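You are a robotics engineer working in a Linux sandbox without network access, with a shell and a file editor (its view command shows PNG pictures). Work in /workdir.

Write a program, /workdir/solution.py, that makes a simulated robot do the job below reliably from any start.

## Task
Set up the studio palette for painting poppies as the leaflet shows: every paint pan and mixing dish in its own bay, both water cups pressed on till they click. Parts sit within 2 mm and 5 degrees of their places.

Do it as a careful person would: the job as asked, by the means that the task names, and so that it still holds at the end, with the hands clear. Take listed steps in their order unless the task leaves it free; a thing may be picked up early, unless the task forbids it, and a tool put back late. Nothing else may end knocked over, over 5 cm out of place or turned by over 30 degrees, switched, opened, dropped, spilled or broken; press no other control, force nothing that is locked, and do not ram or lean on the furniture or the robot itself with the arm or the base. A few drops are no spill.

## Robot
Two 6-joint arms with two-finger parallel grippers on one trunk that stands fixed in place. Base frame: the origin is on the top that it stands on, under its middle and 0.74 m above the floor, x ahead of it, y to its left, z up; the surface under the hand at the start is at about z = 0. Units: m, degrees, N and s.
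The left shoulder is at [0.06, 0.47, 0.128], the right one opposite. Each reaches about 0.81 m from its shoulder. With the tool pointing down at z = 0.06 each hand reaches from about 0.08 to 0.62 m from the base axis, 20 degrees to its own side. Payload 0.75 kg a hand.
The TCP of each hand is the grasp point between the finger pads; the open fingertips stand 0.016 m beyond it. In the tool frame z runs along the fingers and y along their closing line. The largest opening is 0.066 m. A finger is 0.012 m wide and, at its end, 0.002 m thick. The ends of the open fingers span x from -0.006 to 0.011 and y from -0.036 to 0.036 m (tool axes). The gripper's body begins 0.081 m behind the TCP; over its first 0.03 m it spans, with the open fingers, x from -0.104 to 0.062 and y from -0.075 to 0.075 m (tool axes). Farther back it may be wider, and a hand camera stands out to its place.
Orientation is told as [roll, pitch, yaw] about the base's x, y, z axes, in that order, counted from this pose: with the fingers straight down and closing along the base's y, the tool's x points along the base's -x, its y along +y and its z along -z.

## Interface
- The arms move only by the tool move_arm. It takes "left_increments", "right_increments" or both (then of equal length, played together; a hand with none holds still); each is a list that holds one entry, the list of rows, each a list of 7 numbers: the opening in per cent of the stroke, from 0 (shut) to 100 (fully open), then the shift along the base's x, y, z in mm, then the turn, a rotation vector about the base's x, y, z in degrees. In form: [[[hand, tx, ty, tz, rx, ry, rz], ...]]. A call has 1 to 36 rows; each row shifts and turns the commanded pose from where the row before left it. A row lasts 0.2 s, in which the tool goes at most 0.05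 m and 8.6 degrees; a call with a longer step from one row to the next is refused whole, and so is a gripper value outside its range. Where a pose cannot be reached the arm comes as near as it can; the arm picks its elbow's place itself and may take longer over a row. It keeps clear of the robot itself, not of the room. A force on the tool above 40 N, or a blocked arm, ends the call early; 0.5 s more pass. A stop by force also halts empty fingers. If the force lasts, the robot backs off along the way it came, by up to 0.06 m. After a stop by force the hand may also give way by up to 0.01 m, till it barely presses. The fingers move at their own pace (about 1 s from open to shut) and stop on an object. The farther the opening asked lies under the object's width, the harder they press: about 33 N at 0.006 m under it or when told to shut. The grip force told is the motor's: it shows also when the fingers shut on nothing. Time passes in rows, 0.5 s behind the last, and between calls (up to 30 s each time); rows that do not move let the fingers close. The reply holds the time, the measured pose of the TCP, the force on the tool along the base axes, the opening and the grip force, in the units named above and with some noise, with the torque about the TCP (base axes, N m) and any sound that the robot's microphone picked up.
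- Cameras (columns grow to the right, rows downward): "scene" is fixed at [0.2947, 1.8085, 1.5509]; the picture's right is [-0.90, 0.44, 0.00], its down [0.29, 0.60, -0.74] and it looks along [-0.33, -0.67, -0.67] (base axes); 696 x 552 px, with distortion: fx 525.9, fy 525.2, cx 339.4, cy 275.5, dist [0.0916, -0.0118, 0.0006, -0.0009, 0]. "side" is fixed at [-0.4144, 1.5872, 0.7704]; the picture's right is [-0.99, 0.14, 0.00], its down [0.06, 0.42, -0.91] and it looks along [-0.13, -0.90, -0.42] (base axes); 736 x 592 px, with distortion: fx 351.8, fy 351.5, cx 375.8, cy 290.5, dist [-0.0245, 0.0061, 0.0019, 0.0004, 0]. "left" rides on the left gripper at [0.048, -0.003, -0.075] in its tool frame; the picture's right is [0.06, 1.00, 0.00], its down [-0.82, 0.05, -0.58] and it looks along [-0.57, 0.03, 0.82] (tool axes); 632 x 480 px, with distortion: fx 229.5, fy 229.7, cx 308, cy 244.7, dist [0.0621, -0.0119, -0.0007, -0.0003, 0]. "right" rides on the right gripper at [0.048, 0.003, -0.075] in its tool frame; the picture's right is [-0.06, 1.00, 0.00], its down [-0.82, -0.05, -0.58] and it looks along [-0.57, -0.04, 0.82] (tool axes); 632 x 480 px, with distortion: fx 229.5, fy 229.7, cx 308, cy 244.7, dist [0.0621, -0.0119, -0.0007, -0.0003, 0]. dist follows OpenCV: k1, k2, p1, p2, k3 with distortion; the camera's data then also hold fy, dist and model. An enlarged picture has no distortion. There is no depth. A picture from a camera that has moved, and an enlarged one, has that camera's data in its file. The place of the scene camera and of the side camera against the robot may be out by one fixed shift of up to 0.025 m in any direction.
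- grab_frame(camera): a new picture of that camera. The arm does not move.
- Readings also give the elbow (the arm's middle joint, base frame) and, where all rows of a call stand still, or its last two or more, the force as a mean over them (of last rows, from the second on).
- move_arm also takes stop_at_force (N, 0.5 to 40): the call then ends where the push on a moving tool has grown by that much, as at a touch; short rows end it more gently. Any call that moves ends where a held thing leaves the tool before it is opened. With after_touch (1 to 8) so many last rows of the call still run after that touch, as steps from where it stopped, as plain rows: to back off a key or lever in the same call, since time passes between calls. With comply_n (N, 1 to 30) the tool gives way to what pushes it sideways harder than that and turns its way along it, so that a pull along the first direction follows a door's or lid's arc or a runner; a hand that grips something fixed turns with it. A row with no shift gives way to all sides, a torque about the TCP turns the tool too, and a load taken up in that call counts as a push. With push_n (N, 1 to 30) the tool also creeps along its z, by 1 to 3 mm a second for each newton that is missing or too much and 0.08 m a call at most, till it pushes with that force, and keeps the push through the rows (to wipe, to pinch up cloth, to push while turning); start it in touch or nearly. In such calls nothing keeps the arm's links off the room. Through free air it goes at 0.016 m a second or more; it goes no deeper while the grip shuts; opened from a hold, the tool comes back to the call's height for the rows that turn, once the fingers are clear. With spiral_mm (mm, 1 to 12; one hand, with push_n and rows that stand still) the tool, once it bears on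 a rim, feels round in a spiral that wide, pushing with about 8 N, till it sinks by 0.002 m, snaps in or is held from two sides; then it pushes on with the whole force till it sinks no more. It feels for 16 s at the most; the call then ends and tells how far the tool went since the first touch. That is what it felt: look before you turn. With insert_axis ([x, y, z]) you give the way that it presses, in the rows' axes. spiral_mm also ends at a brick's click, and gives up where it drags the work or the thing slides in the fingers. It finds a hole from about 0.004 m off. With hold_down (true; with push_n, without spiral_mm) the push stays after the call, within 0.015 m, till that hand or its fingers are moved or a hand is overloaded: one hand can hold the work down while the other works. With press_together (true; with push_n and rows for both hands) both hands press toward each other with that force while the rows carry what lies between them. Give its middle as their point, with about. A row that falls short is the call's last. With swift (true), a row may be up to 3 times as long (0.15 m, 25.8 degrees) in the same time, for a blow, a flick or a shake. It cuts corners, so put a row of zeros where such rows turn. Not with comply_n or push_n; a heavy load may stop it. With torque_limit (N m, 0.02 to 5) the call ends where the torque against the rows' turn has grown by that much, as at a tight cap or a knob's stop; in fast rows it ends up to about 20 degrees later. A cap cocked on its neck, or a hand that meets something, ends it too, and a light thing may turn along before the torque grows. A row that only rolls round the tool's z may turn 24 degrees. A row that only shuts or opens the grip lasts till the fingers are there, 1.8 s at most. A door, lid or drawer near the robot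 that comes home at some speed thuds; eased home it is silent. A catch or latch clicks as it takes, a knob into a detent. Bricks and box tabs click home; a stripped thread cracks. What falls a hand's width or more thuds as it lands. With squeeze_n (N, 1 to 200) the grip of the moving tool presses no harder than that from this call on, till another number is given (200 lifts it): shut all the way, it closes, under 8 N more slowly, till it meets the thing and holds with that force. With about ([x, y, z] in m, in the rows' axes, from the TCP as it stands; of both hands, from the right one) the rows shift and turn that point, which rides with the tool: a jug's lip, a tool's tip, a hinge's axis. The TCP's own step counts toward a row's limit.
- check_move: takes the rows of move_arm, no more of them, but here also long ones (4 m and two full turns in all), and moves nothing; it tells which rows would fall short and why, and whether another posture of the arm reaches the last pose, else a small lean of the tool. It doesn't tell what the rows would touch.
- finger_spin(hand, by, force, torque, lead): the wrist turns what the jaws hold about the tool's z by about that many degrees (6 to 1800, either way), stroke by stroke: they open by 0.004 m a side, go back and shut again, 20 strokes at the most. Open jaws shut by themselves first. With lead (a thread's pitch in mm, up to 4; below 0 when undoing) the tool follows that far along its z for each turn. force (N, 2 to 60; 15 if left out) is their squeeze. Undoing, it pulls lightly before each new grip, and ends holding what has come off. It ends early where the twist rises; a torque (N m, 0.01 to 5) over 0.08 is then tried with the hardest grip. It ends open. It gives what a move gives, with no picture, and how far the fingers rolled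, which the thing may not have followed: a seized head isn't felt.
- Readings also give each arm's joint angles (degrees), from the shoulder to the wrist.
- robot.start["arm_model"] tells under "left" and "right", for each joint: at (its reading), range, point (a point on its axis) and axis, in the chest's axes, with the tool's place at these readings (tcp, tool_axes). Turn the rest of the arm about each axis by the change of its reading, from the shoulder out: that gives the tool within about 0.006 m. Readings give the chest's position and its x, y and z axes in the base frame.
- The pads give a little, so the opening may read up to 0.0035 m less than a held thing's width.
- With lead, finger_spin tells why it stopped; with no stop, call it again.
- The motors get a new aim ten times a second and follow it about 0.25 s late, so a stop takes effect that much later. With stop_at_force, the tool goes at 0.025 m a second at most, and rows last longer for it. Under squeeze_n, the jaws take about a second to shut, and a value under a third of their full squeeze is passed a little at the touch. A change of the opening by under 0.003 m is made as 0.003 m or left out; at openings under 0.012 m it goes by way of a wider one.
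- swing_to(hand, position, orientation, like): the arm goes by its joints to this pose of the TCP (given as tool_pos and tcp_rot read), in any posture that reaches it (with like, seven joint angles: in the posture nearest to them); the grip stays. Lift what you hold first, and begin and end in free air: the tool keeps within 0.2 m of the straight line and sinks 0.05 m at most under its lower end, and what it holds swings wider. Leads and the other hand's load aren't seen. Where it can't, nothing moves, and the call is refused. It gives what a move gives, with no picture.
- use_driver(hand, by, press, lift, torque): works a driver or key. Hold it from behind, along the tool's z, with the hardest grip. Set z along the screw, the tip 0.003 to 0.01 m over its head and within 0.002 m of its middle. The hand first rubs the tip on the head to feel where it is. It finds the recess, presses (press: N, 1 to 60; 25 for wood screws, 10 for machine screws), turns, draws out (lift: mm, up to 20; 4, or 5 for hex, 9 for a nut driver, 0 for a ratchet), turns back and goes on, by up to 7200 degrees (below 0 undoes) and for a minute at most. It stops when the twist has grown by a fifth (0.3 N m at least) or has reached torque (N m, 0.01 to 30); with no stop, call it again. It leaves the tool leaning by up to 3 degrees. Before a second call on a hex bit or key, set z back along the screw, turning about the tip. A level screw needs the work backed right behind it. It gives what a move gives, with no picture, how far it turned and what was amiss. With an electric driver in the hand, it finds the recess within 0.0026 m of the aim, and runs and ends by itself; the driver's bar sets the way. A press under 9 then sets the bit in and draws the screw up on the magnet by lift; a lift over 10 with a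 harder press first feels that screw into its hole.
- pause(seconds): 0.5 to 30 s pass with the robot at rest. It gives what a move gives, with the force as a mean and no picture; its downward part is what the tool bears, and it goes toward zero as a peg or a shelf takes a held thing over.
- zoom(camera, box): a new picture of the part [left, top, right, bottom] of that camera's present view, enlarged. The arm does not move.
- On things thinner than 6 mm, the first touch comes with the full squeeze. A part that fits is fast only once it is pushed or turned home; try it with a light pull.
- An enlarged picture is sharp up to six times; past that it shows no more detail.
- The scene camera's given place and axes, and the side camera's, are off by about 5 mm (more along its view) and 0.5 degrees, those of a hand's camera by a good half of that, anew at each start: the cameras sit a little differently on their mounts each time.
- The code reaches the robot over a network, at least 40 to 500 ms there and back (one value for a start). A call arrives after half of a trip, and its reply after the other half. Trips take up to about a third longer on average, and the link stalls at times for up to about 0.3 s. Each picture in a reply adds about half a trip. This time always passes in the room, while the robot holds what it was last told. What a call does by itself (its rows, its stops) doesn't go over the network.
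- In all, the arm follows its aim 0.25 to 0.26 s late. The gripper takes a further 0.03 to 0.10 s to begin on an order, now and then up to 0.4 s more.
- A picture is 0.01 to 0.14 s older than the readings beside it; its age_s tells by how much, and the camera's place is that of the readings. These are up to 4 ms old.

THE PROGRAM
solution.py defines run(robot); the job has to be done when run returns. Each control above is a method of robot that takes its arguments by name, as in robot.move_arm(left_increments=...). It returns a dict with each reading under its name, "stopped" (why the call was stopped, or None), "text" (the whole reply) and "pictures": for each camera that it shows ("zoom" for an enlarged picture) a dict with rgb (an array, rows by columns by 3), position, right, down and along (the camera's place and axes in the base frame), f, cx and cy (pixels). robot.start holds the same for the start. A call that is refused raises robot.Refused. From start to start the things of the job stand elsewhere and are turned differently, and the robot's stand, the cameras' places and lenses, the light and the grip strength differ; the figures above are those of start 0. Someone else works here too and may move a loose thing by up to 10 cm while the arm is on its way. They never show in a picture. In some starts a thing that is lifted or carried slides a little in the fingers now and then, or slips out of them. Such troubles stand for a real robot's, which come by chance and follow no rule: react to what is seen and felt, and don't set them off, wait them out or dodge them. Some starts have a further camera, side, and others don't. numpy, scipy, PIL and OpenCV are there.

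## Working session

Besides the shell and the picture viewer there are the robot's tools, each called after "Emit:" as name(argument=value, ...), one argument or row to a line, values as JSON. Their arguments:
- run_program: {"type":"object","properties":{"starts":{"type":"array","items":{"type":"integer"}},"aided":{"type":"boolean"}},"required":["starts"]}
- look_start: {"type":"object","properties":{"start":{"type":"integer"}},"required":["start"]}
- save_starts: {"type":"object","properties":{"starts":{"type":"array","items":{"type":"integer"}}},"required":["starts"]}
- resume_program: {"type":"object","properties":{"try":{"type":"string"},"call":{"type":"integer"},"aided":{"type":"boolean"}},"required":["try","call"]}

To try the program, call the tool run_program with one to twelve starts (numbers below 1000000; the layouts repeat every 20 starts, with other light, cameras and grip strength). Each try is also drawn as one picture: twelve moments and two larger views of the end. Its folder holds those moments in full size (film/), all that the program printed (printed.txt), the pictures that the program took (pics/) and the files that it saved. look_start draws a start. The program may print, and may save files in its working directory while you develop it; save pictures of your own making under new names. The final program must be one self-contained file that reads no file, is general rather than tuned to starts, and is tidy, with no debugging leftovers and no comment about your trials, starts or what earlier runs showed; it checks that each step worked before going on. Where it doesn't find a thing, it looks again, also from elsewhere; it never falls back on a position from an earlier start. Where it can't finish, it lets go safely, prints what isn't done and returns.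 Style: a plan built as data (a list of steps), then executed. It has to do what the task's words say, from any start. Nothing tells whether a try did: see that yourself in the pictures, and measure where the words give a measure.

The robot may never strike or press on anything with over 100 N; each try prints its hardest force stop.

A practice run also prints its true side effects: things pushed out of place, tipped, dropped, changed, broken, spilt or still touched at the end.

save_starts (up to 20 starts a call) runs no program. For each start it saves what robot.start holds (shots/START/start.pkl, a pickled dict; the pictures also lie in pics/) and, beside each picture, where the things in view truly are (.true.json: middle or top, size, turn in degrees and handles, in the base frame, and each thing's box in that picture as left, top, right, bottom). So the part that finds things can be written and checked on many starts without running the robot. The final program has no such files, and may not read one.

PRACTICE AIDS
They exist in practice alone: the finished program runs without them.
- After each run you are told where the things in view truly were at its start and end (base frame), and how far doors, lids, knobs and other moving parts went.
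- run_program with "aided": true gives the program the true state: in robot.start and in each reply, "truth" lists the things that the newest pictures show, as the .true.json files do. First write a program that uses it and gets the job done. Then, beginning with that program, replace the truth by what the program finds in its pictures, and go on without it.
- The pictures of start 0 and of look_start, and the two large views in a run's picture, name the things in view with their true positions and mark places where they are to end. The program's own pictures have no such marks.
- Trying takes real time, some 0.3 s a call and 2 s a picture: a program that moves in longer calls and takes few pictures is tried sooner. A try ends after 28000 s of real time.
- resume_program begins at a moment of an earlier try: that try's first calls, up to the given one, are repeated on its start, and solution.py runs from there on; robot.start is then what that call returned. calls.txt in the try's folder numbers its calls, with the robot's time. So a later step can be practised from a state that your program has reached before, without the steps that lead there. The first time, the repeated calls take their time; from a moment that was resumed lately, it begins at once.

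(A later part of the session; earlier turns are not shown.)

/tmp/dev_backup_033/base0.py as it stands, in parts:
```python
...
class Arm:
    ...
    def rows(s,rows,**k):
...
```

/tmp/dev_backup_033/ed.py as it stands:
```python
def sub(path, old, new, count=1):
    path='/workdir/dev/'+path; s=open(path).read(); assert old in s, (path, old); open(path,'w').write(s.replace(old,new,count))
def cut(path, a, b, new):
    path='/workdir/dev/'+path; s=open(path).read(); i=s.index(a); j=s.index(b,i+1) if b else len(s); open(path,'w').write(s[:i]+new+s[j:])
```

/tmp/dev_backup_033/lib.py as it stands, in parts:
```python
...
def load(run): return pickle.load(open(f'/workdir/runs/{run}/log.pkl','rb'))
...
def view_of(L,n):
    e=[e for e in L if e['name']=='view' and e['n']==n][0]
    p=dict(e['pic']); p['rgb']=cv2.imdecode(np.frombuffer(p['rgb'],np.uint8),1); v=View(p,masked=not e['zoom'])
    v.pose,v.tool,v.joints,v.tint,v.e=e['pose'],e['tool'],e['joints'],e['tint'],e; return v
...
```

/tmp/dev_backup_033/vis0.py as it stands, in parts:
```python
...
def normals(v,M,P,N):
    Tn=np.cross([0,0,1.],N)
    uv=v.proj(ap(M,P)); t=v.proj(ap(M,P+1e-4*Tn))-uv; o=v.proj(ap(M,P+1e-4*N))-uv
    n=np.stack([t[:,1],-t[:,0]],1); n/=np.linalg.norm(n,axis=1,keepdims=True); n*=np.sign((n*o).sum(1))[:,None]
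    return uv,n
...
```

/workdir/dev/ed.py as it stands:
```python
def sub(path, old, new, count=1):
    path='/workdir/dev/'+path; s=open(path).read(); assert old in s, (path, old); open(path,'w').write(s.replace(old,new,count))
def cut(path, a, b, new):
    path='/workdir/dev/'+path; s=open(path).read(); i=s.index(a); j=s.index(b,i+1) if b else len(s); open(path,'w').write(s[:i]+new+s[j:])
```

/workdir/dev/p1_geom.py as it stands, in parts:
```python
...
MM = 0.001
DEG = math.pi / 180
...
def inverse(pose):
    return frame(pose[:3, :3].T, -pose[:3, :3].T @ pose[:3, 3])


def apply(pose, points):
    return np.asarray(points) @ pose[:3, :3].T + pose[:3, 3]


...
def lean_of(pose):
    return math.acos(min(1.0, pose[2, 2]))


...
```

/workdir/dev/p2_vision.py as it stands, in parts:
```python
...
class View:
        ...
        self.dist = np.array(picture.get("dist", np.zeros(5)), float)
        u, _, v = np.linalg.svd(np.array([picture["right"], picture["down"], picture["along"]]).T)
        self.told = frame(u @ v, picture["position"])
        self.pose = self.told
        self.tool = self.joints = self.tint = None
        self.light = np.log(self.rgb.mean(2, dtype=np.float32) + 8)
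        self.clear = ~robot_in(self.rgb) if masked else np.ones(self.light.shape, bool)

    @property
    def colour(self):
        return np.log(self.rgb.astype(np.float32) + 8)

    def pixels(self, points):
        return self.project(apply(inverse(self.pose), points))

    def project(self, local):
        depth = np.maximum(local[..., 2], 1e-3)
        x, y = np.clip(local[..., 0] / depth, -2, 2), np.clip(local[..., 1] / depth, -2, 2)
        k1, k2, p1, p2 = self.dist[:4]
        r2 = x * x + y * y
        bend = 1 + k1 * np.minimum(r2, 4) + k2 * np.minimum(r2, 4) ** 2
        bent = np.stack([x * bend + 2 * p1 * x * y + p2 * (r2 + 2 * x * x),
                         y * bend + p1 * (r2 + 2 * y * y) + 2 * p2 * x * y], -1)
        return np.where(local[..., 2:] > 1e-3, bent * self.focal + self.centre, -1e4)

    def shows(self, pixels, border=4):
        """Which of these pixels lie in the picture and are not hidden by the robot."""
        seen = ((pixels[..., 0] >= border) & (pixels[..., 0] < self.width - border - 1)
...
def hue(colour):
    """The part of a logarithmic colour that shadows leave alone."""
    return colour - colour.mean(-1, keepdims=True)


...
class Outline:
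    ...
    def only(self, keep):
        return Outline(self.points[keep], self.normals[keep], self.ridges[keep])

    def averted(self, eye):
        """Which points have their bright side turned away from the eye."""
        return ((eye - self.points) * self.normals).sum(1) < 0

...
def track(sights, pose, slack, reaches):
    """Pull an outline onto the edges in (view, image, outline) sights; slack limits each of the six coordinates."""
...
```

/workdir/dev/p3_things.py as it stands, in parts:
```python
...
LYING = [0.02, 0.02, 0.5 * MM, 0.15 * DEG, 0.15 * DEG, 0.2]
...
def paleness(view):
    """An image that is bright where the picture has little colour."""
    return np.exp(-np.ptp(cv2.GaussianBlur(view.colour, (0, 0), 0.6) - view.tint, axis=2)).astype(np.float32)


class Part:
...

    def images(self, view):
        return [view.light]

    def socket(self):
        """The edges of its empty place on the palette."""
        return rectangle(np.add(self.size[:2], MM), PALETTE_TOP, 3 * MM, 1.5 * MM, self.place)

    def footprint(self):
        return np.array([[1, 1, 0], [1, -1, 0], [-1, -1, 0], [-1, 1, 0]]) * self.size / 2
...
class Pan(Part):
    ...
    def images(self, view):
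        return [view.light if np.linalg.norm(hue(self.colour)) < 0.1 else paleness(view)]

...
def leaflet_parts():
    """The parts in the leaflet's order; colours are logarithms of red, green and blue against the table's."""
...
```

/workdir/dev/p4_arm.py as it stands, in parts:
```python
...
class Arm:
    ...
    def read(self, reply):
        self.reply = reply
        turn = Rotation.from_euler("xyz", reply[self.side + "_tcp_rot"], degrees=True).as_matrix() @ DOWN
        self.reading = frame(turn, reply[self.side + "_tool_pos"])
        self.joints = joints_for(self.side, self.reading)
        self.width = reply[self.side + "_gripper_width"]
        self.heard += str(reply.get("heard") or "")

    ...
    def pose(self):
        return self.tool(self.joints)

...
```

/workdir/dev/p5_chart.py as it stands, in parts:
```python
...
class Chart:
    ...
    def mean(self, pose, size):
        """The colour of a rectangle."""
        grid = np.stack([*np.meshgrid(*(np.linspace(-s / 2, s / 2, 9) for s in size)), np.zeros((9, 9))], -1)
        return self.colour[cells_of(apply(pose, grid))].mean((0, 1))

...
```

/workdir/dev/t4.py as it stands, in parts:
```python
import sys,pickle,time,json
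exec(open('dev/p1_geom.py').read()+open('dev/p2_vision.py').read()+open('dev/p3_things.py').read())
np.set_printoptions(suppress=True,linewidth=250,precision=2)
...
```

```bash
cd /workdir; cat > /tmp/a.py <<'E'
exec(open('/workdir/dev/findtest.py').read())
import itertools
def mk(grow,far,fargrow):
    def outlines(self,eye):
        e=self.rim.only(slice(None)); a=e.averted(eye); e.points+=e.normals*grow*MM; e.points[a,2]-=far*MM; e.points[a]+=e.normals[a]*fargrow*MM
        return [e]
    return outlines
grey=sys.argv[1]=='g'
S=[o for o in D if 'pan' in o['f']['part'] and ('grey' in o['f']['part'])==grey][::1 if grey else 2]
for o in S: o['v']=view_of([o['e']],o['n']); o['I']=P[o['f']['part']].images(o['v'])[0]
for grow,far,fg in [(0,.6,0),(0,.3,0),(0,0,0),(0,0,.2),(0,0,.4),(0,0,.6),(0.2,0,0),(0.2,0,.2),(0.2,0,.4),(0.4,0,0),(0,.3,.3),(0,.6,.3),(0.2,.3,0),(0.2,.6,0)]:
    f=mk(grow,far,fg); sh={}; z={}
    for o in S:
        v=o['v']; p=P[o['f']['part']]; g=o['plane']; r=track([(v,o['I'],f(p,apply(inverse(g),v.pose[:3,3]))[0])],g,LYING,[2*MM,1.5*MM,MM,.5*MM]); sh.setdefault(o['kind'],[]).append(r.share); z.setdefault(o['kind'],[]).append((inverse(g)@r.pose)[2,3]/MM)
    print((grow,far,fg),*[f'{k} {np.mean(a):.3f} p10 {np.percentile(a,10):.2f} z {np.mean(z[k]):.1f}±{np.std(z[k]):.1f} |' for k,a in sorted(sh.items())])
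E
export OMP_NUM_THREADS=1 OPENBLAS_NUM_THREADS=1; python3 /tmp/a.py g > /tmp/a.txt 2>&1 & python3 /tmp/a.py c > /tmp/b.txt 2>&1; wait; cat /tmp/a.txt; echo; cat /tmp/b.txt
```

```text
(0, 0.6, 0) __init__ 0.869 p10 0.70 z 0.5±0.6 | grasp 0.927 p10 0.70 z 1.6±0.6 | inspect 0.922 p10 0.73 z 1.1±0.4 |
(0, 0.3, 0) __init__ 0.855 p10 0.70 z 0.3±0.6 | grasp 0.917 p10 0.70 z 1.4±0.6 | inspect 0.941 p10 0.72 z 0.8±0.4 |
(0, 0, 0) __init__ 0.875 p10 0.71 z 0.0±0.6 | grasp 0.974 p10 0.91 z 1.1±0.6 | inspect 0.991 p10 1.00 z 0.6±0.4 |
(0, 0, 0.2) __init__ 0.880 p10 0.70 z -0.7±0.6 | grasp 0.925 p10 0.80 z -0.4±0.4 | inspect 0.973 p10 0.87 z -0.8±0.5 |
(0, 0, 0.4) __init__ 0.880 p10 0.79 z -1.2±1.0 | grasp 0.908 p10 0.80 z -1.3±1.0 | inspect 0.906 p10 0.75 z -1.5±1.2 |
(0, 0, 0.6) __init__ 0.825 p10 0.64 z -1.3±1.4 | grasp 0.811 p10 0.63 z -1.6±1.5 | inspect 0.775 p10 0.63 z -2.0±1.3 |
(0.2, 0, 0) __init__ 0.901 p10 0.76 z -0.7±0.5 | grasp 0.980 p10 0.99 z -0.4±0.6 | inspect 1.000 p10 1.00 z -1.0±0.5 |
(0.2, 0, 0.2) __init__ 0.855 p10 0.72 z -1.2±0.9 | grasp 0.968 p10 0.81 z -1.5±0.9 | inspect 0.985 p10 1.00 z -2.1±1.0 |
(0.2, 0, 0.4) __init__ 0.863 p10 0.74 z -1.5±1.2 | grasp 0.822 p10 0.56 z -2.1±1.4 | inspect 0.821 p10 0.63 z -2.7±1.1 |
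(0.4, 0, 0) __init__ 0.880 p10 0.75 z -1.3±0.8 | grasp 0.992 p10 1.00 z -1.8±0.8 | inspect 0.990 p10 1.00 z -2.5±0.8 |
(0, 0.3, 0.3) __init__ 0.855 p10 0.70 z -0.9±0.7 | grasp 0.896 p10 0.70 z -0.8±0.5 | inspect 0.949 p10 0.82 z -1.2±0.7 |
(0, 0.6, 0.3) __init__ 0.877 p10 0.70 z -0.8±0.6 | grasp 0.903 p10 0.70 z -0.6±0.5 | inspect 0.895 p10 0.70 z -1.1±0.5 |
(0.2, 0.3, 0) __init__ 0.861 p10 0.70 z -0.6±0.5 | grasp 0.960 p10 0.80 z -0.2±0.5 | inspect 0.975 p10 0.85 z -0.8±0.5 |
(0.2, 0.6, 0) __init__ 0.860 p10 0.70 z -0.4±0.5 | grasp 0.915 p10 0.74 z -0.0±0.5 | inspect 0.952 p10 0.81 z -0.6±0.5 |

(0, 0.6, 0) __init__ 0.973 p10 0.91 z -0.2±0.4 | grasp 1.000 p10 1.00 z 0.4±0.8 | inspect 0.996 p10 1.00 z 0.1±0.7 |
(0, 0.3, 0) __init__ 0.979 p10 0.98 z -0.6±0.5 | grasp 1.000 p10 1.00 z 0.0±0.8 | inspect 0.999 p10 1.00 z -0.3±0.7 |
(0, 0, 0) __init__ 0.976 p10 0.93 z -0.9±0.5 | grasp 0.997 p10 1.00 z -0.3±0.8 | inspect 0.981 p10 0.98 z -0.6±0.8 |
(0, 0, 0.2) __init__ 0.970 p10 0.86 z -1.7±0.5 | grasp 1.000 p10 1.00 z -1.7±0.8 | inspect 0.988 p10 1.00 z -2.0±0.7 |
(0, 0, 0.4) __init__ 0.972 p10 0.87 z -2.6±0.6 | grasp 0.992 p10 0.98 z -2.9±0.8 | inspect 0.992 p10 1.00 z -3.1±0.8 |
(0, 0, 0.6) __init__ 0.958 p10 0.82 z -3.3±0.8 | grasp 0.817 p10 0.50 z -3.1±1.0 | inspect 0.730 p10 0.50 z -2.9±0.8 |
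(0.2, 0, 0) __init__ 0.955 p10 0.79 z -1.8±0.4 | grasp 0.952 p10 0.75 z -1.8±0.7 | inspect 0.943 p10 0.70 z -2.2±0.6 |
(0.2, 0, 0.2) __init__ 0.963 p10 0.80 z -2.7±0.6 | grasp 0.958 p10 0.82 z -3.0±0.8 | inspect 0.943 p10 0.77 z -3.3±0.4 |
(0.2, 0, 0.4) __init__ 0.962 p10 0.82 z -3.4±0.8 | grasp 0.726 p10 0.50 z -3.0±0.8 | inspect 0.764 p10 0.50 z -3.0±0.9 |
(0.4, 0, 0) __init__ 0.886 p10 0.70 z -2.7±0.5 | grasp 0.853 p10 0.70 z -3.0±0.6 | inspect 0.861 p10 0.70 z -3.3±0.2 |
(0, 0.3, 0.3) __init__ 0.975 p10 0.92 z -1.8±0.5 | grasp 1.000 p10 1.00 z -2.0±0.8 | inspect 0.997 p10 1.00 z -2.2±0.7 |
(0, 0.6, 0.3) __init__ 0.971 p10 0.82 z -1.5±0.4 | grasp 1.000 p10 1.00 z -1.6±0.7 | inspect 0.996 p10 1.00 z -1.8±0.7 |
(0.2, 0.3, 0) __init__ 0.986 p10 0.97 z -1.5±0.4 | grasp 1.000 p10 1.00 z -1.6±0.7 | inspect 0.990 p10 0.99 z -1.9±0.6 |
(0.2, 0.6, 0) __init__ 0.974 p10 0.92 z -1.2±0.4 | grasp 1.000 p10 1.00 z -1.3±0.7 | inspect 0.999 p10 1.00 z -1.6±0.6 |
```

```bash
cd /workdir; python3 - <<'E'
exec(open('/workdir/dev/ed.py').read())
sub('p3_things.py','''    def images(self, view):
        return [view.light if np.linalg.norm(hue(self.colour)) < 0.1 else paleness(view)]

    def outlines(self, eye):
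        """The paint lies a little lower than the rim, which hides its near edges."""
        edges = self.rim.only(slice(None))
        edges.points[edges.averted(eye), 2] -= 0.6 * MM
''','''    @property
    def grey(self):
        return np.linalg.norm(hue(self.colour)) < 0.1

    def images(self, view):
        return [view.light if self.grey else paleness(view)]

    def outlines(self, eye):
        """A colour ends a little lower than the rim, which hides its near edges; grey blends with the dark wall."""
        edges = self.rim.only(slice(None))
        edges.points[edges.averted(eye) & (not self.grey), 2] -= 0.6 * MM
''')
E
cat > /tmp/a.py <<'E'
exec(open('/workdir/dev/lib.py').read())
P={p.name:p for p in leaflet_parts()}; rows=[]
for d in sorted(glob.glob('/workdir/runs/02[6-9]*')+glob.glob('/workdir/runs/03*')):
    if not os.path.exists(d+'/log.pkl'): continue
    run=os.path.basename(d); L=load(run)
    for e in L:
        if e['name']=='view' and 'check' in e['by']:
            fs=[f for f in L if f['name']=='fit' and f['n']==e['n']]
            if len(fs)<2: continue
            s,t=fs[:2]; p=P[s['part']]; droop=lean_of(inverse(s['guesses'][0])@t['pose'])*p.radius/MM
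            tr=[x for x in e['truth'] or [] if (p.name.split()[0] if not isinstance(p,Cup) else 'cup') in x['name']]; tr=max(tr,key=lambda x:x['centre'][2],default=None)
            rows.append((t['share']-s['share'],droop))
            if droop>1.5 and t['share']-s['share']>0.04: print(run,e['n'],p.name,'ease' if 'ease_in' in e['by'] else '',round(s['share'],2),round(t['share'],2),'droop',round(droop,1),'lean straight',round(lean_of(s['pose'])/DEG,1),'turned',round(lean_of(t['pose'])/DEG,1),'true',tr and tr['tilt'])
print(len(rows))
E
python3 /tmp/a.py
```

```text
026_start64 124 sienna pan  0.7 1.0 droop 1.6 lean straight 0.3 turned 3.9 true 0
026_start64 191 grey pan  0.95 1.0 droop 2.6 lean straight 0.3 turned 6.8 true 0
027_start44 196 grey pan ease 0.84 1.0 droop 2.2 lean straight 0.7 turned 6.4 true 1
027_start47 337 grey pan  0.79 0.95 droop 3.1 lean straight 0.1 turned 7.9 true 0
029_start69 194 grey pan  0.87 0.99 droop 1.7 lean straight 0.0 turned 4.3 true 0
029_start69 343 divided dish ease 0.65 0.89 droop 3.9 lean straight 0.8 turned 5.2 true 5
029_start72 204 grey pan  0.95 1.0 droop 1.8 lean straight 0.3 turned 4.2 true 0
029_start72 220 grey pan  0.9 0.97 droop 1.8 lean straight 0.2 turned 4.6 true 0
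030_start67 213 grey pan  0.86 0.97 droop 3.5 lean straight 0.4 turned 8.6 true 0
030_start76 393 divided dish ease 0.72 0.85 droop 3.5 lean straight 0.5 turned 4.4 true 4
030_start77 232 grey pan  0.8 0.99 droop 2.9 lean straight 0.7 turned 6.9 true 1
030_start77 375 divided dish  0.72 0.81 droop 3.4 lean straight 0.3 turned 3.6 true 0
030_start79 314 sap green pan ease 0.63 0.99 droop 3.3 lean straight 0.1 turned 8.5 true 10
031_start64 129 sienna pan  0.77 1.0 droop 1.7 lean straight 0.4 turned 4.0 true 0
031_start64 416 plain dish ease 0.75 1.0 droop 1.8 lean straight 0.1 turned 2.1 true 2
035_start106 342 divided dish  0.41 0.51 droop 9.5 lean straight 0.3 turned 10.9 true 14
035_start106 345 divided dish  0.4 0.47 droop 11.3 lean straight 0.6 turned 12.8 true 14
035_start107 262 grey pan  0.67 1.0 droop 2.0 lean straight 0.3 turned 4.9 true 0
036_start110 327 plain dish  0.69 0.83 droop 2.4 lean straight 0.6 turned 2.9 true 4
036_start111 201 grey pan  0.71 0.78 droop 1.6 lean straight 0.2 turned 3.9 true 0
036_start111 211 grey pan ease 0.68 0.86 droop 1.6 lean straight 0.8 turned 4.8 true 1
036_start111 246 grey pan ease 0.66 0.82 droop 1.6 lean straight 0.8 turned 4.8 true 0
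036_start112 148 sienna pan  0.91 1.0 droop 1.8 lean straight 0.2 turned 4.6 true 4
036_start112 155 sienna pan ease 0.9 1.0 droop 1.8 lean straight 0.9 turned 4.2 true 3
036_start112 219 grey pan  0.7 1.0 droop 1.9 lean straight 0.1 turned 4.8 true 0
036_start112 235 grey pan  0.86 0.98 droop 1.9 lean straight 0.4 turned 5.3 true 0
036_start113 309 plain dish ease 0.73 0.89 droop 3.1 lean straight 0.5 turned 4.1 true 4
672
```

```bash
cd /workdir && ls && ls ckpt && cat dev/build.sh && wc -l dev/p*.py && ls tries 2>/dev/null | tail -5
```

```text
__pycache__
ckpt
dev
pics
runs
shots
solution.py
start0
v
v026.py
v033.py
#!/bin/sh
cd /workdir; cat dev/p[0-9]_*.py "$@" > solution.py; python3 -m py_compile solution.py; python3 -m pyflakes solution.py 2>/dev/null | head
  140 dev/p1_geom.py
  236 dev/p2_vision.py
  210 dev/p3_things.py
  231 dev/p4_arm.py
  199 dev/p5_chart.py
  222 dev/p6_plan.py
  493 dev/p7_job.py
   34 dev/p8_run.py
   23 dev/pegerr.py
 1788 total
```

```bash
cd /workdir && cat dev/p7_job.py
```

```text
# ---------------------------------------------------------------- a part in a hand

RIM = PALETTE_TOP - BAY_FLOOR
PEG_MISSES = np.array([(0, 0), (1, 0), (-1, 0), (0, 1), (0, -1), (1, 1), (-1, -1), (1, -1), (-1, 1)]) * 1.5 * MM


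class Hold:
    """A part in a hand: inside is its pose in the tool frame, chances how often it may yet be offered to its seat."""

    def __init__(self, part, grip, grips):
        self.part, self.grip, self.grips, self.arm, self.chances = part, grip, grips, grip.arm, 2
        self.width, self.arm.heard = self.arm.width, ""
        if not -4.5 * MM < self.width - grip.width < 2 * MM:
            raise Trouble(f"the fingers did not close on the {part.name}")
        self.inside = inverse(self.arm.pose) @ part.pose
        view = self.look()
        fit = part.find(view, part.pose)
        if fit.share < 0.45:
            raise Trouble(f"the {part.name} is not seen between the fingers")
        self.inside = self.seen = inverse(view.tool) @ fit.pose
        self.seen = inverse(view.tool) @ self.sighted(view, 0).pose

    @property
    def pose(self):
        return self.arm.pose @ self.inside

    @property
    def lost(self):
        return self.arm.width < 0.5 * self.width

    def tool(self, pose):
        return pose @ inverse(self.inside)

    def bring(self, *poses, **options):
        self.arm.line(*map(self.tool, poses), **options)

    def poise(self, pose, across):
        """Come to rest at that pose, in free air."""
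        self.bring(pose, step=0.008)
        if not self.arm.settle(self.tool(pose), across, 1.5 * MM, 8) and self.off(pose)[2] > 2.2 * MM:
            raise Trouble(f"something is in the way of the {self.part.name}")

    def off(self, pose):
        """Where the part is, counted from that pose."""
        return (inverse(pose) @ self.pose)[:3, 3]

    def landed(self, seat):
        """Whether the part is on the floor of its bay, or as near to it as fingers that hold it low allow."""
        return self.off(seat)[2] < 2 * MM + 0.4 * max(0, (self.grip.tool @ self.inside)[2, 3])

    def look(self):
        return self.arm.look_at(self.part.top(self.pose), self.part.radius + 0.012)

    def sighted(self, view, turn):
        """Fit the part as it can slide between flat pads: along them, and turning on them by about turn."""
        start, closing = view.tool @ self.seen, rz(self.grip.turn * DEG)[:, 1] ** 2 > 0.5
        slack = np.r_[np.where(closing, 0.3 * MM, 3 * MM), np.where(closing, turn / 3 + 0.01 * DEG, 0.2 * DEG)]
        guesses = [shift(z=-drop * MM) @ start @ from_vector(np.r_[0, 0, 0, closing * angle])
                   for drop in (0, 3, 7) for angle in sorted({0, turn, -turn}, key=abs)]
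        return self.part.fit([view], guesses, slack, [3 * MM, 2 * MM, MM, 0.5 * MM])

    def check(self):
        """See whether the part has slid in the fingers. It slides downward, and its distance is seen least well."""
        view = self.look()
        before, straight, turned = view.tool @ self.seen, self.sighted(view, 0), self.sighted(view, 12 * DEG)
        droop = lean_of(inverse(before) @ turned.pose) * self.part.radius
        askew = turned.share > straight.share + 0.2 and droop > 2 * MM
        fit = turned if askew else straight
        if fit.share < 0.45:
            raise Trouble(f"the {self.part.name} is not seen between the fingers")
        slide = inverse(before) @ fit.pose
        if not askew:
            ray = apply(inverse(before), view.pose[:3, 3]) - [0, 0, self.part.size[2]]
            likely, blur = np.diag([0.4, 0.4, 3]) ** 2, 0.02 * np.eye(3) + 1.4 * np.outer(ray, ray) / (ray @ ray)
            slide = shift(*likely @ np.linalg.solve(likely + blur, slide[:3, 3]))
        if askew or np.linalg.norm(slide[:3, 3]) > MM:
            self.inside, self.seen = self.inside @ slide, inverse(view.tool) @ fit.pose

    def set_down(self, pose):
        """Lower the part onto the table. Tells whether it got as low as it should."""
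        self.poise(shift(z=8 * MM) @ pose, 3 * MM)
        self.bring(pose, step=0.003)
        return self.arm.settle(self.tool(pose), 8 * MM, 2 * MM, 1)

    def ease_in(self, seat, relief):
        """Dip one corner into the bay, slide it against the bay's corner, and let the rest of the part follow."""
        part = self.part

        def at(corner, ahead, height, lean=1.0):
            slopes = lean * part.dip * np.array(corner) / part.size[:2]
            return seat @ frame(ry(slopes[0]) @ rx(-slopes[1]), (*(ahead * np.array(corner)), height))

        corners = sorted(itertools.product((1, -1), (1, -1)), key=lambda corner: strain(
            self.arm, self.tool(at(corner, -MM, RIM)), relief, self.grip.width))
        for corner in corners[:2]:
            self.poise(at(corner, -3 * MM, RIM + part.dip + 3.5 * MM), 1.3 * MM)
            self.bring(at(corner, -3 * MM, 4 * MM), step=0.003, touching=True)
            for ahead, lean, low in ((1.5 * MM, 1, 4 * MM), (2.5 * MM, 0.6, 4.4 * MM), (4 * MM, 0.6, 5 * MM)):
                height = self.off(seat)[2]
                if height > RIM + part.dip:
                    break
                self.bring(at(corner, ahead, height - 0.3 * MM, lean), at(corner, ahead, 1.5 * MM, 0.6),
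                           step=0.002, touching=True)
                *progress, height = self.off(seat) * [*corner, 1]
                if height + max(0, -min(progress) - MM) < low:
                    ahead = np.clip(np.subtract(progress, 0.3 * MM), -2 * MM, 2 * MM)
                    for depth in (0.5 * MM, 2 * MM):
                        self.bring(at(corner, ahead, -depth, 0), step=0.008, touching=True)
                        if self.landed(seat):
                            return
                    self.check()
                    if self.landed(seat):
                        return
            self.bring(shift(z=RIM + 7 * MM - self.off(seat)[2]) @ self.pose, step=0.005, touching=True)
        raise Trouble(f"the {part.name} does not go into its bay")

    def slip_on(self, seat):
        """Lower a cup over its peg, and press it as hard as the grip allows."""
        for aside in PEG_MISSES:
            aim = seat @ shift(*aside)
            self.poise(shift(z=10 * MM) @ aim, 0.8 * MM)
            self.bring(aim, step=0.003, touching=True)
            if self.off(seat)[2] < 4.2 * MM or self.arm.clicked:
                return self.arm.press()
        raise Trouble(f"the {self.part.name} does not find its peg")


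# ---------------------------------------------------------------- the job

# The arguments of lookout and of stance.
PARKED = (0.33, 0.44, 0, 0)
LOOKOUTS = [(0.36, 0.15, 0, 0), (0.47, 0.2, 0, 15), (0.46, 0.4, 0, 15), (0.34, 0.44, -90, -12),
            (0.34, 0.27, -90, 0), (0.32, 0.1, -90, 0), (0.17, 0.2, 0, -5), (0.28, 0.44, 0, -12)]
STANCES = [(0.16, 0, 0.40, 0, 0), (0.12, 8, 0.36, 55, 15), (0.10, -8, 0.36, -55, -15), (0.27, 0, 0.36, -35, 10),
           (0.27, -12, 0.34, 35, -15), (0.08, 0, 0.34, 100, 0), (0.2, -20, 0.40, -90, 0)]


def lookout(arm, x, y, yaw, tilt):
    """A pose high over the table, given for the left arm and mirrored for the right."""
    sign = np.sign(SHOULDER[arm.side][1])
    return frame(facing(sign * yaw * DEG, tilt * DEG), (x, sign * y, 0.3))


def stance(arm, palette, back, swing, height, yaw, aside):
    """A pose that shows the palette, with the wrist that far short of it, swung aside and at that height."""
    shoulder = SHOULDER[arm.side]
    way, sign = palette[:3, 3] - shoulder, np.sign(shoulder[1])
    bearing = math.atan2(way[1], way[0])
    out = np.clip(math.hypot(way[0], way[1]) - back, 0.25, math.sqrt(0.575 ** 2 - (height - shoulder[2]) ** 2))
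    wrist = shoulder + rz(bearing - sign * swing * DEG) @ [out, 0, height - shoulder[2]]
    return aimed(wrist, palette[:3, 3], bearing + sign * yaw * DEG, sign * aside * DEG, arm.camera)


class Job:
    """What is known of the table, and the steps of the job. Only one arm is busy over the table at a time."""

    def __init__(self, robot):
        self.arms = [Arm(robot, side) for side in ("right", "left")]
        self.parts, self.palette, self.fixed, self.ground = leaflet_parts(), None, robot_heights(), None
        self.busy, self.hold, self.troubled = None, None, False

    # ---- moving

    def relief(self, without=None):
        heights = np.maximum(self.fixed, palette_area(self.palette) * np.float32(PALETTE_TOP))
        for part in self.parts:
            if isinstance(part, Cup):
                heights[area(part.seat(self.palette), circle(PEG_RADIUS, 0, 8).points)] = PEG_TOP
        for part in self.parts:
            if part is not without and part.pose is not None:
                top = np.float32(part.corners(part.pose)[:, 2].max())
                heights = np.maximum(heights, area(part.pose @ shift(z=part.size[2] / 2), part.footprint()) * top)
        return Relief(heights)

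    def travel(self, arm, pose):
        """Move a hand, with what it holds, after the other one has made room."""
        if self.busy not in (None, arm):
            self.travel(self.busy, lookout(self.busy, *PARKED))
        self.busy, part, load = arm, None, np.empty((0, 3))
        if self.hold:
            part, load = self.hold.part, apply(self.hold.inside, self.hold.part.footprint())
        way = route(arm, arm.pose, pose, self.relief(part), round(max(arm.width, arm.opening), 3), load)
        arm.follow([arm.solve(step) for step in way])
        arm.regain()

    def rise(self, height):
        """Draw the busy hand straight up till its tool point is at least that high."""
        arm = self.busy
        if arm and arm.pose[2, 3] < height - 5 * MM:
            missing = height - arm.pose[2, 3]
            arm.line(shift(z=min(missing, CARRY)) @ arm.pose, raised(arm, arm.pose, missing), step=0.012)
        if arm:
            arm.regain()

    def recover(self):
        """After a trouble: get the hand into free air, and let go unless it holds its part well."""
        arm, hold = self.busy, self.hold
        if hold and hold.lost:
            hold.part.pose, self.hold = flat(hold.pose), None
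        elif hold and arm.clicked:
            self.release(hold.part.floor)
        if self.hold:
            hold.chances -= 1
            self.rise(arm.pose[2, 3] + CARRY + hold.part.floor - hold.pose[2, 3])
        elif arm:
            if arm.opening == 0:
                arm.fingers(arm.width + 2 * FINGER_GAP)
            self.rise(0.09)
        self.troubled = False

    def clear_hands(self):
        if self.hold:
            self.put_aside()
        if self.busy:
            self.travel(self.busy, lookout(self.busy, *PARKED))

    # ---- finding things

    def get_bearings(self):
        """Find the palette, and learn from several looks at it where each hand and its camera truly are."""
        self.busy, views = None, {arm: [] for arm in self.arms}
        for arm in self.arms:
            arm.swing(lookout(arm, *PARKED))
        first, second = (self.learn(arm, views[arm]) for arm in self.arms)
        gap = to_vector(inverse(first) @ second)
        if apart(first, second) > 0.04 or abs(gap[5]) > 6 * DEG:
            raise Trouble("the arms disagree about the palette")
        self.palette = flat(first @ from_vector(gap / 2))
        for arm, palette in zip(self.arms, (first, second)):
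            arm.base, arm.tint = self.palette @ inverse(palette) @ arm.base, table_tint(views[arm])
        self.chart([arm.place(view) for arm in self.arms for view in views[arm]])

    def learn(self, arm, views):
        """Calibrate one arm and take its share of the looks at the table. Gives the palette's pose as it sees it."""
        palette, sights = None, []
        for place in LOOKOUTS:
            arm.sweep(lookout(arm, *place))
            views.append(arm.look())
            if palette is None:
                fit = find_palette(views[-1], self.parts, shift(0.35), (0.25, 0.38), np.arange(0, 360, 4) * DEG)
                if fit.share > 0.8 and fit.count > 250:
                    palette, _ = arm.calibrate([(views[-1].joints, inverse(views[-1].pose) @ fit.pose)], flat(fit.pose))
        if palette is None:
            raise Trouble("the palette is not in sight")
        for place in STANCES:
            arm.sweep(stance(arm, palette, *place))
            view = arm.look()
            views.append(view)
            fit = find_palette(view, self.parts, palette, (0.05, 0.05), np.arange(-12, 13, 3) * DEG)
            if fit.share > 0.85 and fit.count > 250:
                sights.append((view.joints, inverse(view.pose) @ fit.pose))
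                palette, misfits = arm.calibrate(sights, palette)
        arm.sweep(lookout(arm, *PARKED))
        if len(sights) < 5 or misfits.max() > 8:
            raise Trouble("the looks at the palette do not agree")
        return palette

    def chart(self, views):
        """Find the walls, the leaflets, the parts and whatever else stands on the table."""
        table, own = Chart(views, 0), robot_heights()
        beside = ~palette_area(self.palette, 4 * MM) & (own == 0)
        room = np.maximum.reduce([own, find_walls(table), find_leaflets(table, beside)])
        self.ground = room == 0
        for part, pose in find_parts(Chart(views, 0.016), self.parts, self.ground & beside, self.palette).items():
            part.pose, part.sure = pose, True
        where = beside & (widened(room, 0.01) == 0)
        for part in self.parts:
            if part.pose is not None:
                where &= ~area(part.pose, part.footprint(), 0.012)
        clutter = find_clutter(views, table, where)
        self.fixed = np.maximum(room, clutter)
        tall = GROUND[(clutter > 0.08) & (np.abs(GROUND[..., 1]) < 0.55)]
        if len(tall):
            views = views + self.look_round(tall[np.argmin(np.abs(tall[:, 1]))] + [0, 0.04, 0.05], 0.13, 0.33, 6)
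            self.fixed = np.maximum(room, find_clutter(views, Chart(views, 0), where))

    def look_from(self, arm, pose):
        arm.opening = STROKE
        self.travel(arm, pose)
        return arm

    def look_round(self, point, radius, height, count, field=None):
        """Pictures of a point from a ring of places above it; enlarged, if the radius of their field is given."""
        relief, looks = self.relief(), []
        for bearing in np.arange(count) * 2 * math.pi / count:
            eye = rz(bearing) @ [radius, 0, height] + point * [1, 1, 0]
            options = [(arm, raised(arm, eyeing(eye, point, yaw * DEG, arm.camera), 0))
                       for arm in self.arms for yaw in range(0, 360, 20)]
            costs = [strain(arm, pose, relief, STROKE) + abs(arm.solve(pose)[5]) / 2
                     + 30 * np.linalg.norm((pose @ arm.camera)[:3, 3] - eye) + (arm is not self.busy) / 2
                     for arm, pose in options]
            if min(costs) < 6:
                looks.append(options[np.argmin(costs)])
        looks.sort(key=lambda look: look[0] is not self.busy)
        return [self.look_from(*look).look_at(point, field) if field else self.look_from(*look).look()
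                for look in looks]

    def search(self, part):
        """Look for a part, first round the place where it was last known, then over the whole table."""
        if part.pose is not None:
            self.locate(part, self.look_round(part.pose[:3, 3], 0.08, 0.3, 5))
        if not part.sure:
            self.locate(part, [self.look_from(arm, lookout(arm, *place)).look()
                               for arm, place in itertools.product(self.arms, LOOKOUTS)])

    def locate(self, part, views):
        """Note where these views show a part. Unless it is on the bare table, look at it from close by as well."""
        best, others = Fit(None), [other.top(other.pose) for other in self.parts if other.sure]
        for height in (0, 0.012, 0.024) if views else ():
            pose = find_parts(Chart(views, height + 0.016), self.parts, self.ground, self.palette).get(part)
            if pose is not None:
                fit = part.measure(sorted(views, key=lambda view: apart(view.pose, pose))[:5], shift(z=height) @ pose)
                top = part.top(fit.pose)
                if (fit.share > max(0.65, best.share) and abs(top[2] - part.size[2] - height) < 9 * MM
                        and all(np.linalg.norm(top - other) > 8 * MM for other in others)):
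                    best = fit
        if best.share and self.relief(part).heights[area(best.pose, part.footprint(), 4 * MM)].any():
            best = part.measure(self.look_round(part.top(best.pose), 0.07, 0.19, 4, part.radius + 0.02), best.pose)
        if best.share > 0.5:
            on_table = part.corners(best.pose)[:, 2].max() < part.size[2] + 4.5 * MM
            part.seated = part.rests(best.pose, part.seat(self.palette))
            part.pose, part.sure = flat(best.pose) if on_table and not part.seated else best.pose, True
            part.clicked = part.clicked and part.seated

    def follow_palette(self, views, near):
        """Measure in these views where the palette is. Tells whether it is close to near."""
        sights = [sight for view in views for sight in palette_sights(view, self.parts, near)]
        fit = track(sights, near, LYING, [4 * MM, 3 * MM, 2 * MM, MM, 0.6 * MM])
        if fit.share < 0.6 or fit.count < 60:
            return False
        self.palette = flat(fit.pose)
        for part in self.parts:
            if part.seated:
                part.pose = part.seat(self.palette)
        return True

    def watch_palette(self):
        """Measure anew where the palette is, from higher up if it has been moved. Tells whether it has stayed."""
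        arm, before = self.busy, self.palette
        for climb in (0, 0.05, 0.08):
            self.rise(arm.pose[2, 3] + climb)
            view, near = arm.look().without([self.hold.part.corners(self.hold.pose)] if self.hold else []), before
            if climb:
                near = flat(find_palette(view, self.parts, before, (0.13, 0.13), np.arange(-48, 49, 3) * DEG).pose)
            if self.follow_palette([view], near):
                return not climb and apart(before, self.palette) < 8 * MM
        raise Trouble("the palette is not in sight")

    def check_seats(self):
        """Look over the palette from all sides, and note which parts have got out of their seats."""
        views = self.look_round(self.palette[:3, 3], 0.09, 0.25, 5)
        if not self.follow_palette(views, self.palette):
            self.watch_palette()
        for part in self.parts:
            if part.seated:
                fit = part.fit(views, [part.pose], FALLEN, [3 * MM, 2 * MM, MM, 0.6 * MM])
                part.sure = part.seated = fit.share > 0.5 and part.rests(fit.pose, part.pose)

    # ---- handling a part

    def seat(self, part):
        """Bring a part to its place on the palette, and with it any earlier one that has got out of its place."""
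        for _ in range(10):
            due = [other for other in self.parts[:self.parts.index(part) + 1] if not other.seated]
            if self.hold:
                self.deliver()
            elif not due:
                return
            elif any(other.sure for other in due):
                self.take(max((other for other in due if other.sure), key=lambda other: other.pose[2, 3]))
                self.deliver()
            else:
                for other in due:
                    self.search(other)
                if not any(other.sure for other in due):
                    raise Trouble(f"the {due[0].name} is not in sight")
        raise Trouble(f"the {part.name} keeps coming back to the table")

    def take(self, part):
        """Take up the part or, where no hand gets at it, a loose part next to it that is to be put aside."""
        loose = [other for other in self.parts
                 if other.sure and not other.seated and apart(other.pose, part.pose) < 0.11]
        for other in sorted(loose, key=lambda other: apart(other.pose, part.pose)):
            choice = choose_grip(other, other.seat(self.palette), self.arms, self.relief(other))
            if choice:
                self.grasp(other, *choice)
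                self.hold.chances = 0 if other is not part else 1 if part.pose[2, 3] else 2
                return self.busy.line(self.hold.grip.over(other.pose, CARRY), step=0.01, rest=1)
        part.sure = False
        raise Trouble(f"no hand can take the {part.name} to its place")

    def grasp(self, part, grip, pose, grips):
        """Look at the part from above, where it is thought to have that pose, and close the fingers on it."""
        arm = grip.arm
        arm.opening = grip.opening
        self.travel(arm, grip.over(pose, HOVER))
        fit = part.find(arm.look_at(part.top(pose), part.radius + 0.025), pose)
        part.sure = part.seated = False
        if fit.share < 0.5:
            raise Trouble(f"the {part.name} is not where it was")
        part.pose = fit.pose
        part.misses.append(grip)
        above, tool = grip.over(part.pose, part.size[2] - part.tip + 6 * MM), grip.over(part.pose, 0)
        arm.line(above, step=0.012)
        arm.settle(above, 1.5 * MM, 3 * MM)
        arm.line(tool, step=0.005)
        if not arm.settle(tool, 2.5 * MM, 1.3 * MM, 3) and not arm.settle(tool, 3.5 * MM, 2 * MM, 1):
            raise Trouble(f"the fingers did not get down beside the {part.name}")
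        arm.fingers(0, squeeze_n=part.squeeze)
        self.hold, part.misses = Hold(part, grip, grips), []

    def deliver(self):
        """Carry the held part to its seat or, where this grip cannot do that, to a spot for another grip."""
        hold = self.hold
        part, seat, relief = hold.part, hold.part.seat(self.palette), self.relief(hold.part)
        effort, pose = onward(part, seat, [hold.grip], relief, [])[hold.grip]
        if effort > REGRIP:
            effort, pose = onward(part, seat, hold.grips, relief, bare_spots(part, relief))[hold.grip]
        if effort == math.inf or hold.chances <= 0:
            self.put_aside()
            return self.check_seats()
        if pose[2, 3] == 0:
            return self.put_aside(pose)
        self.travel(hold.arm, hold.tool(shift(z=CARRY) @ pose))
        hold.check()
        pose = inverse(self.palette) @ pose
        if self.watch_palette():
            if isinstance(part, Cup):
                hold.slip_on(self.palette @ pose)
            else:
                hold.ease_in(self.palette @ pose, relief)
            self.release(part.floor)
            self.inspect(part)

    def put_aside(self, pose=None):
        """Set the held part down on the bare table: at that pose, or else where it is easiest."""
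        hold = self.hold
        if pose is None:
            relief = self.relief(hold.part)
            options = [efforts(hold.part, spot, [hold.grip], relief)[hold.grip]
                       for spot in bare_spots(hold.part, relief)]
            effort, pose = min(options, key=lambda option: option[0], default=(math.inf, None))
            if effort == math.inf:
                pose = flat(hold.part.pose)
        self.travel(hold.arm, hold.tool(shift(z=CARRY) @ pose))
        if hold.chances >= 0:
            hold.check()
        self.release(0, hold.set_down(pose))

    def release(self, floor, sure=True):
        """Open the fingers a little and draw them up."""
        hold, arm = self.hold, self.hold.arm
        hold.part.pose, hold.part.sure, self.hold = flat(hold.pose, floor), sure, None
        arm.fingers(hold.grip.width + 6 * MM)
        hold.part.clicked = arm.clicked
        self.rise(arm.pose[2, 3] + HOVER)

    def inspect(self, part):
        """See that the part lies in its place."""
        self.watch_palette()
        seat = part.seat(self.palette)
        fit = part.find(self.busy.look_at(part.top(seat), part.radius + 0.02), seat)
        if fit.share < 0.5 or apart(fit.pose, seat) > part.play or (fit.pose - seat)[2, 3] > 4.5 * MM:
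            part.sure = False
            raise Trouble(f"the {part.name} does not lie in its place")
        part.seated, part.on_palette = True, inverse(self.palette) @ fit.pose

    def press(self, cup):
        """Take hold of a cup that stands on its peg and press it, unless it has clicked already."""
        self.seat(cup)
        if cup.clicked:
            return
        grips = [Grip(arm, cup, 0, tilt) for arm in self.arms for tilt in TILTS]
        options = efforts(cup, cup.seat(self.palette), grips, self.relief(cup))
        grip = min(grips, key=lambda option: options[option][0] + abs(option.tilt) / 10
                   + 2 * sum(map(option.resembles, cup.misses)))
        self.grasp(cup, grip, options[grip][1], grips)
        grip.arm.press()
        self.release(cup.floor)
        self.inspect(cup)
        if not cup.clicked:
            cup.misses.append(grip)
            raise Trouble(f"the {cup.name} does not click")

    def review(self):
        """Look over the whole palette, and put back whatever has got out of its place."""
        self.seat(self.parts[-1])
        self.check_seats()
        for cup in self.parts:
            if isinstance(cup, Cup):
                self.press(cup)
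```

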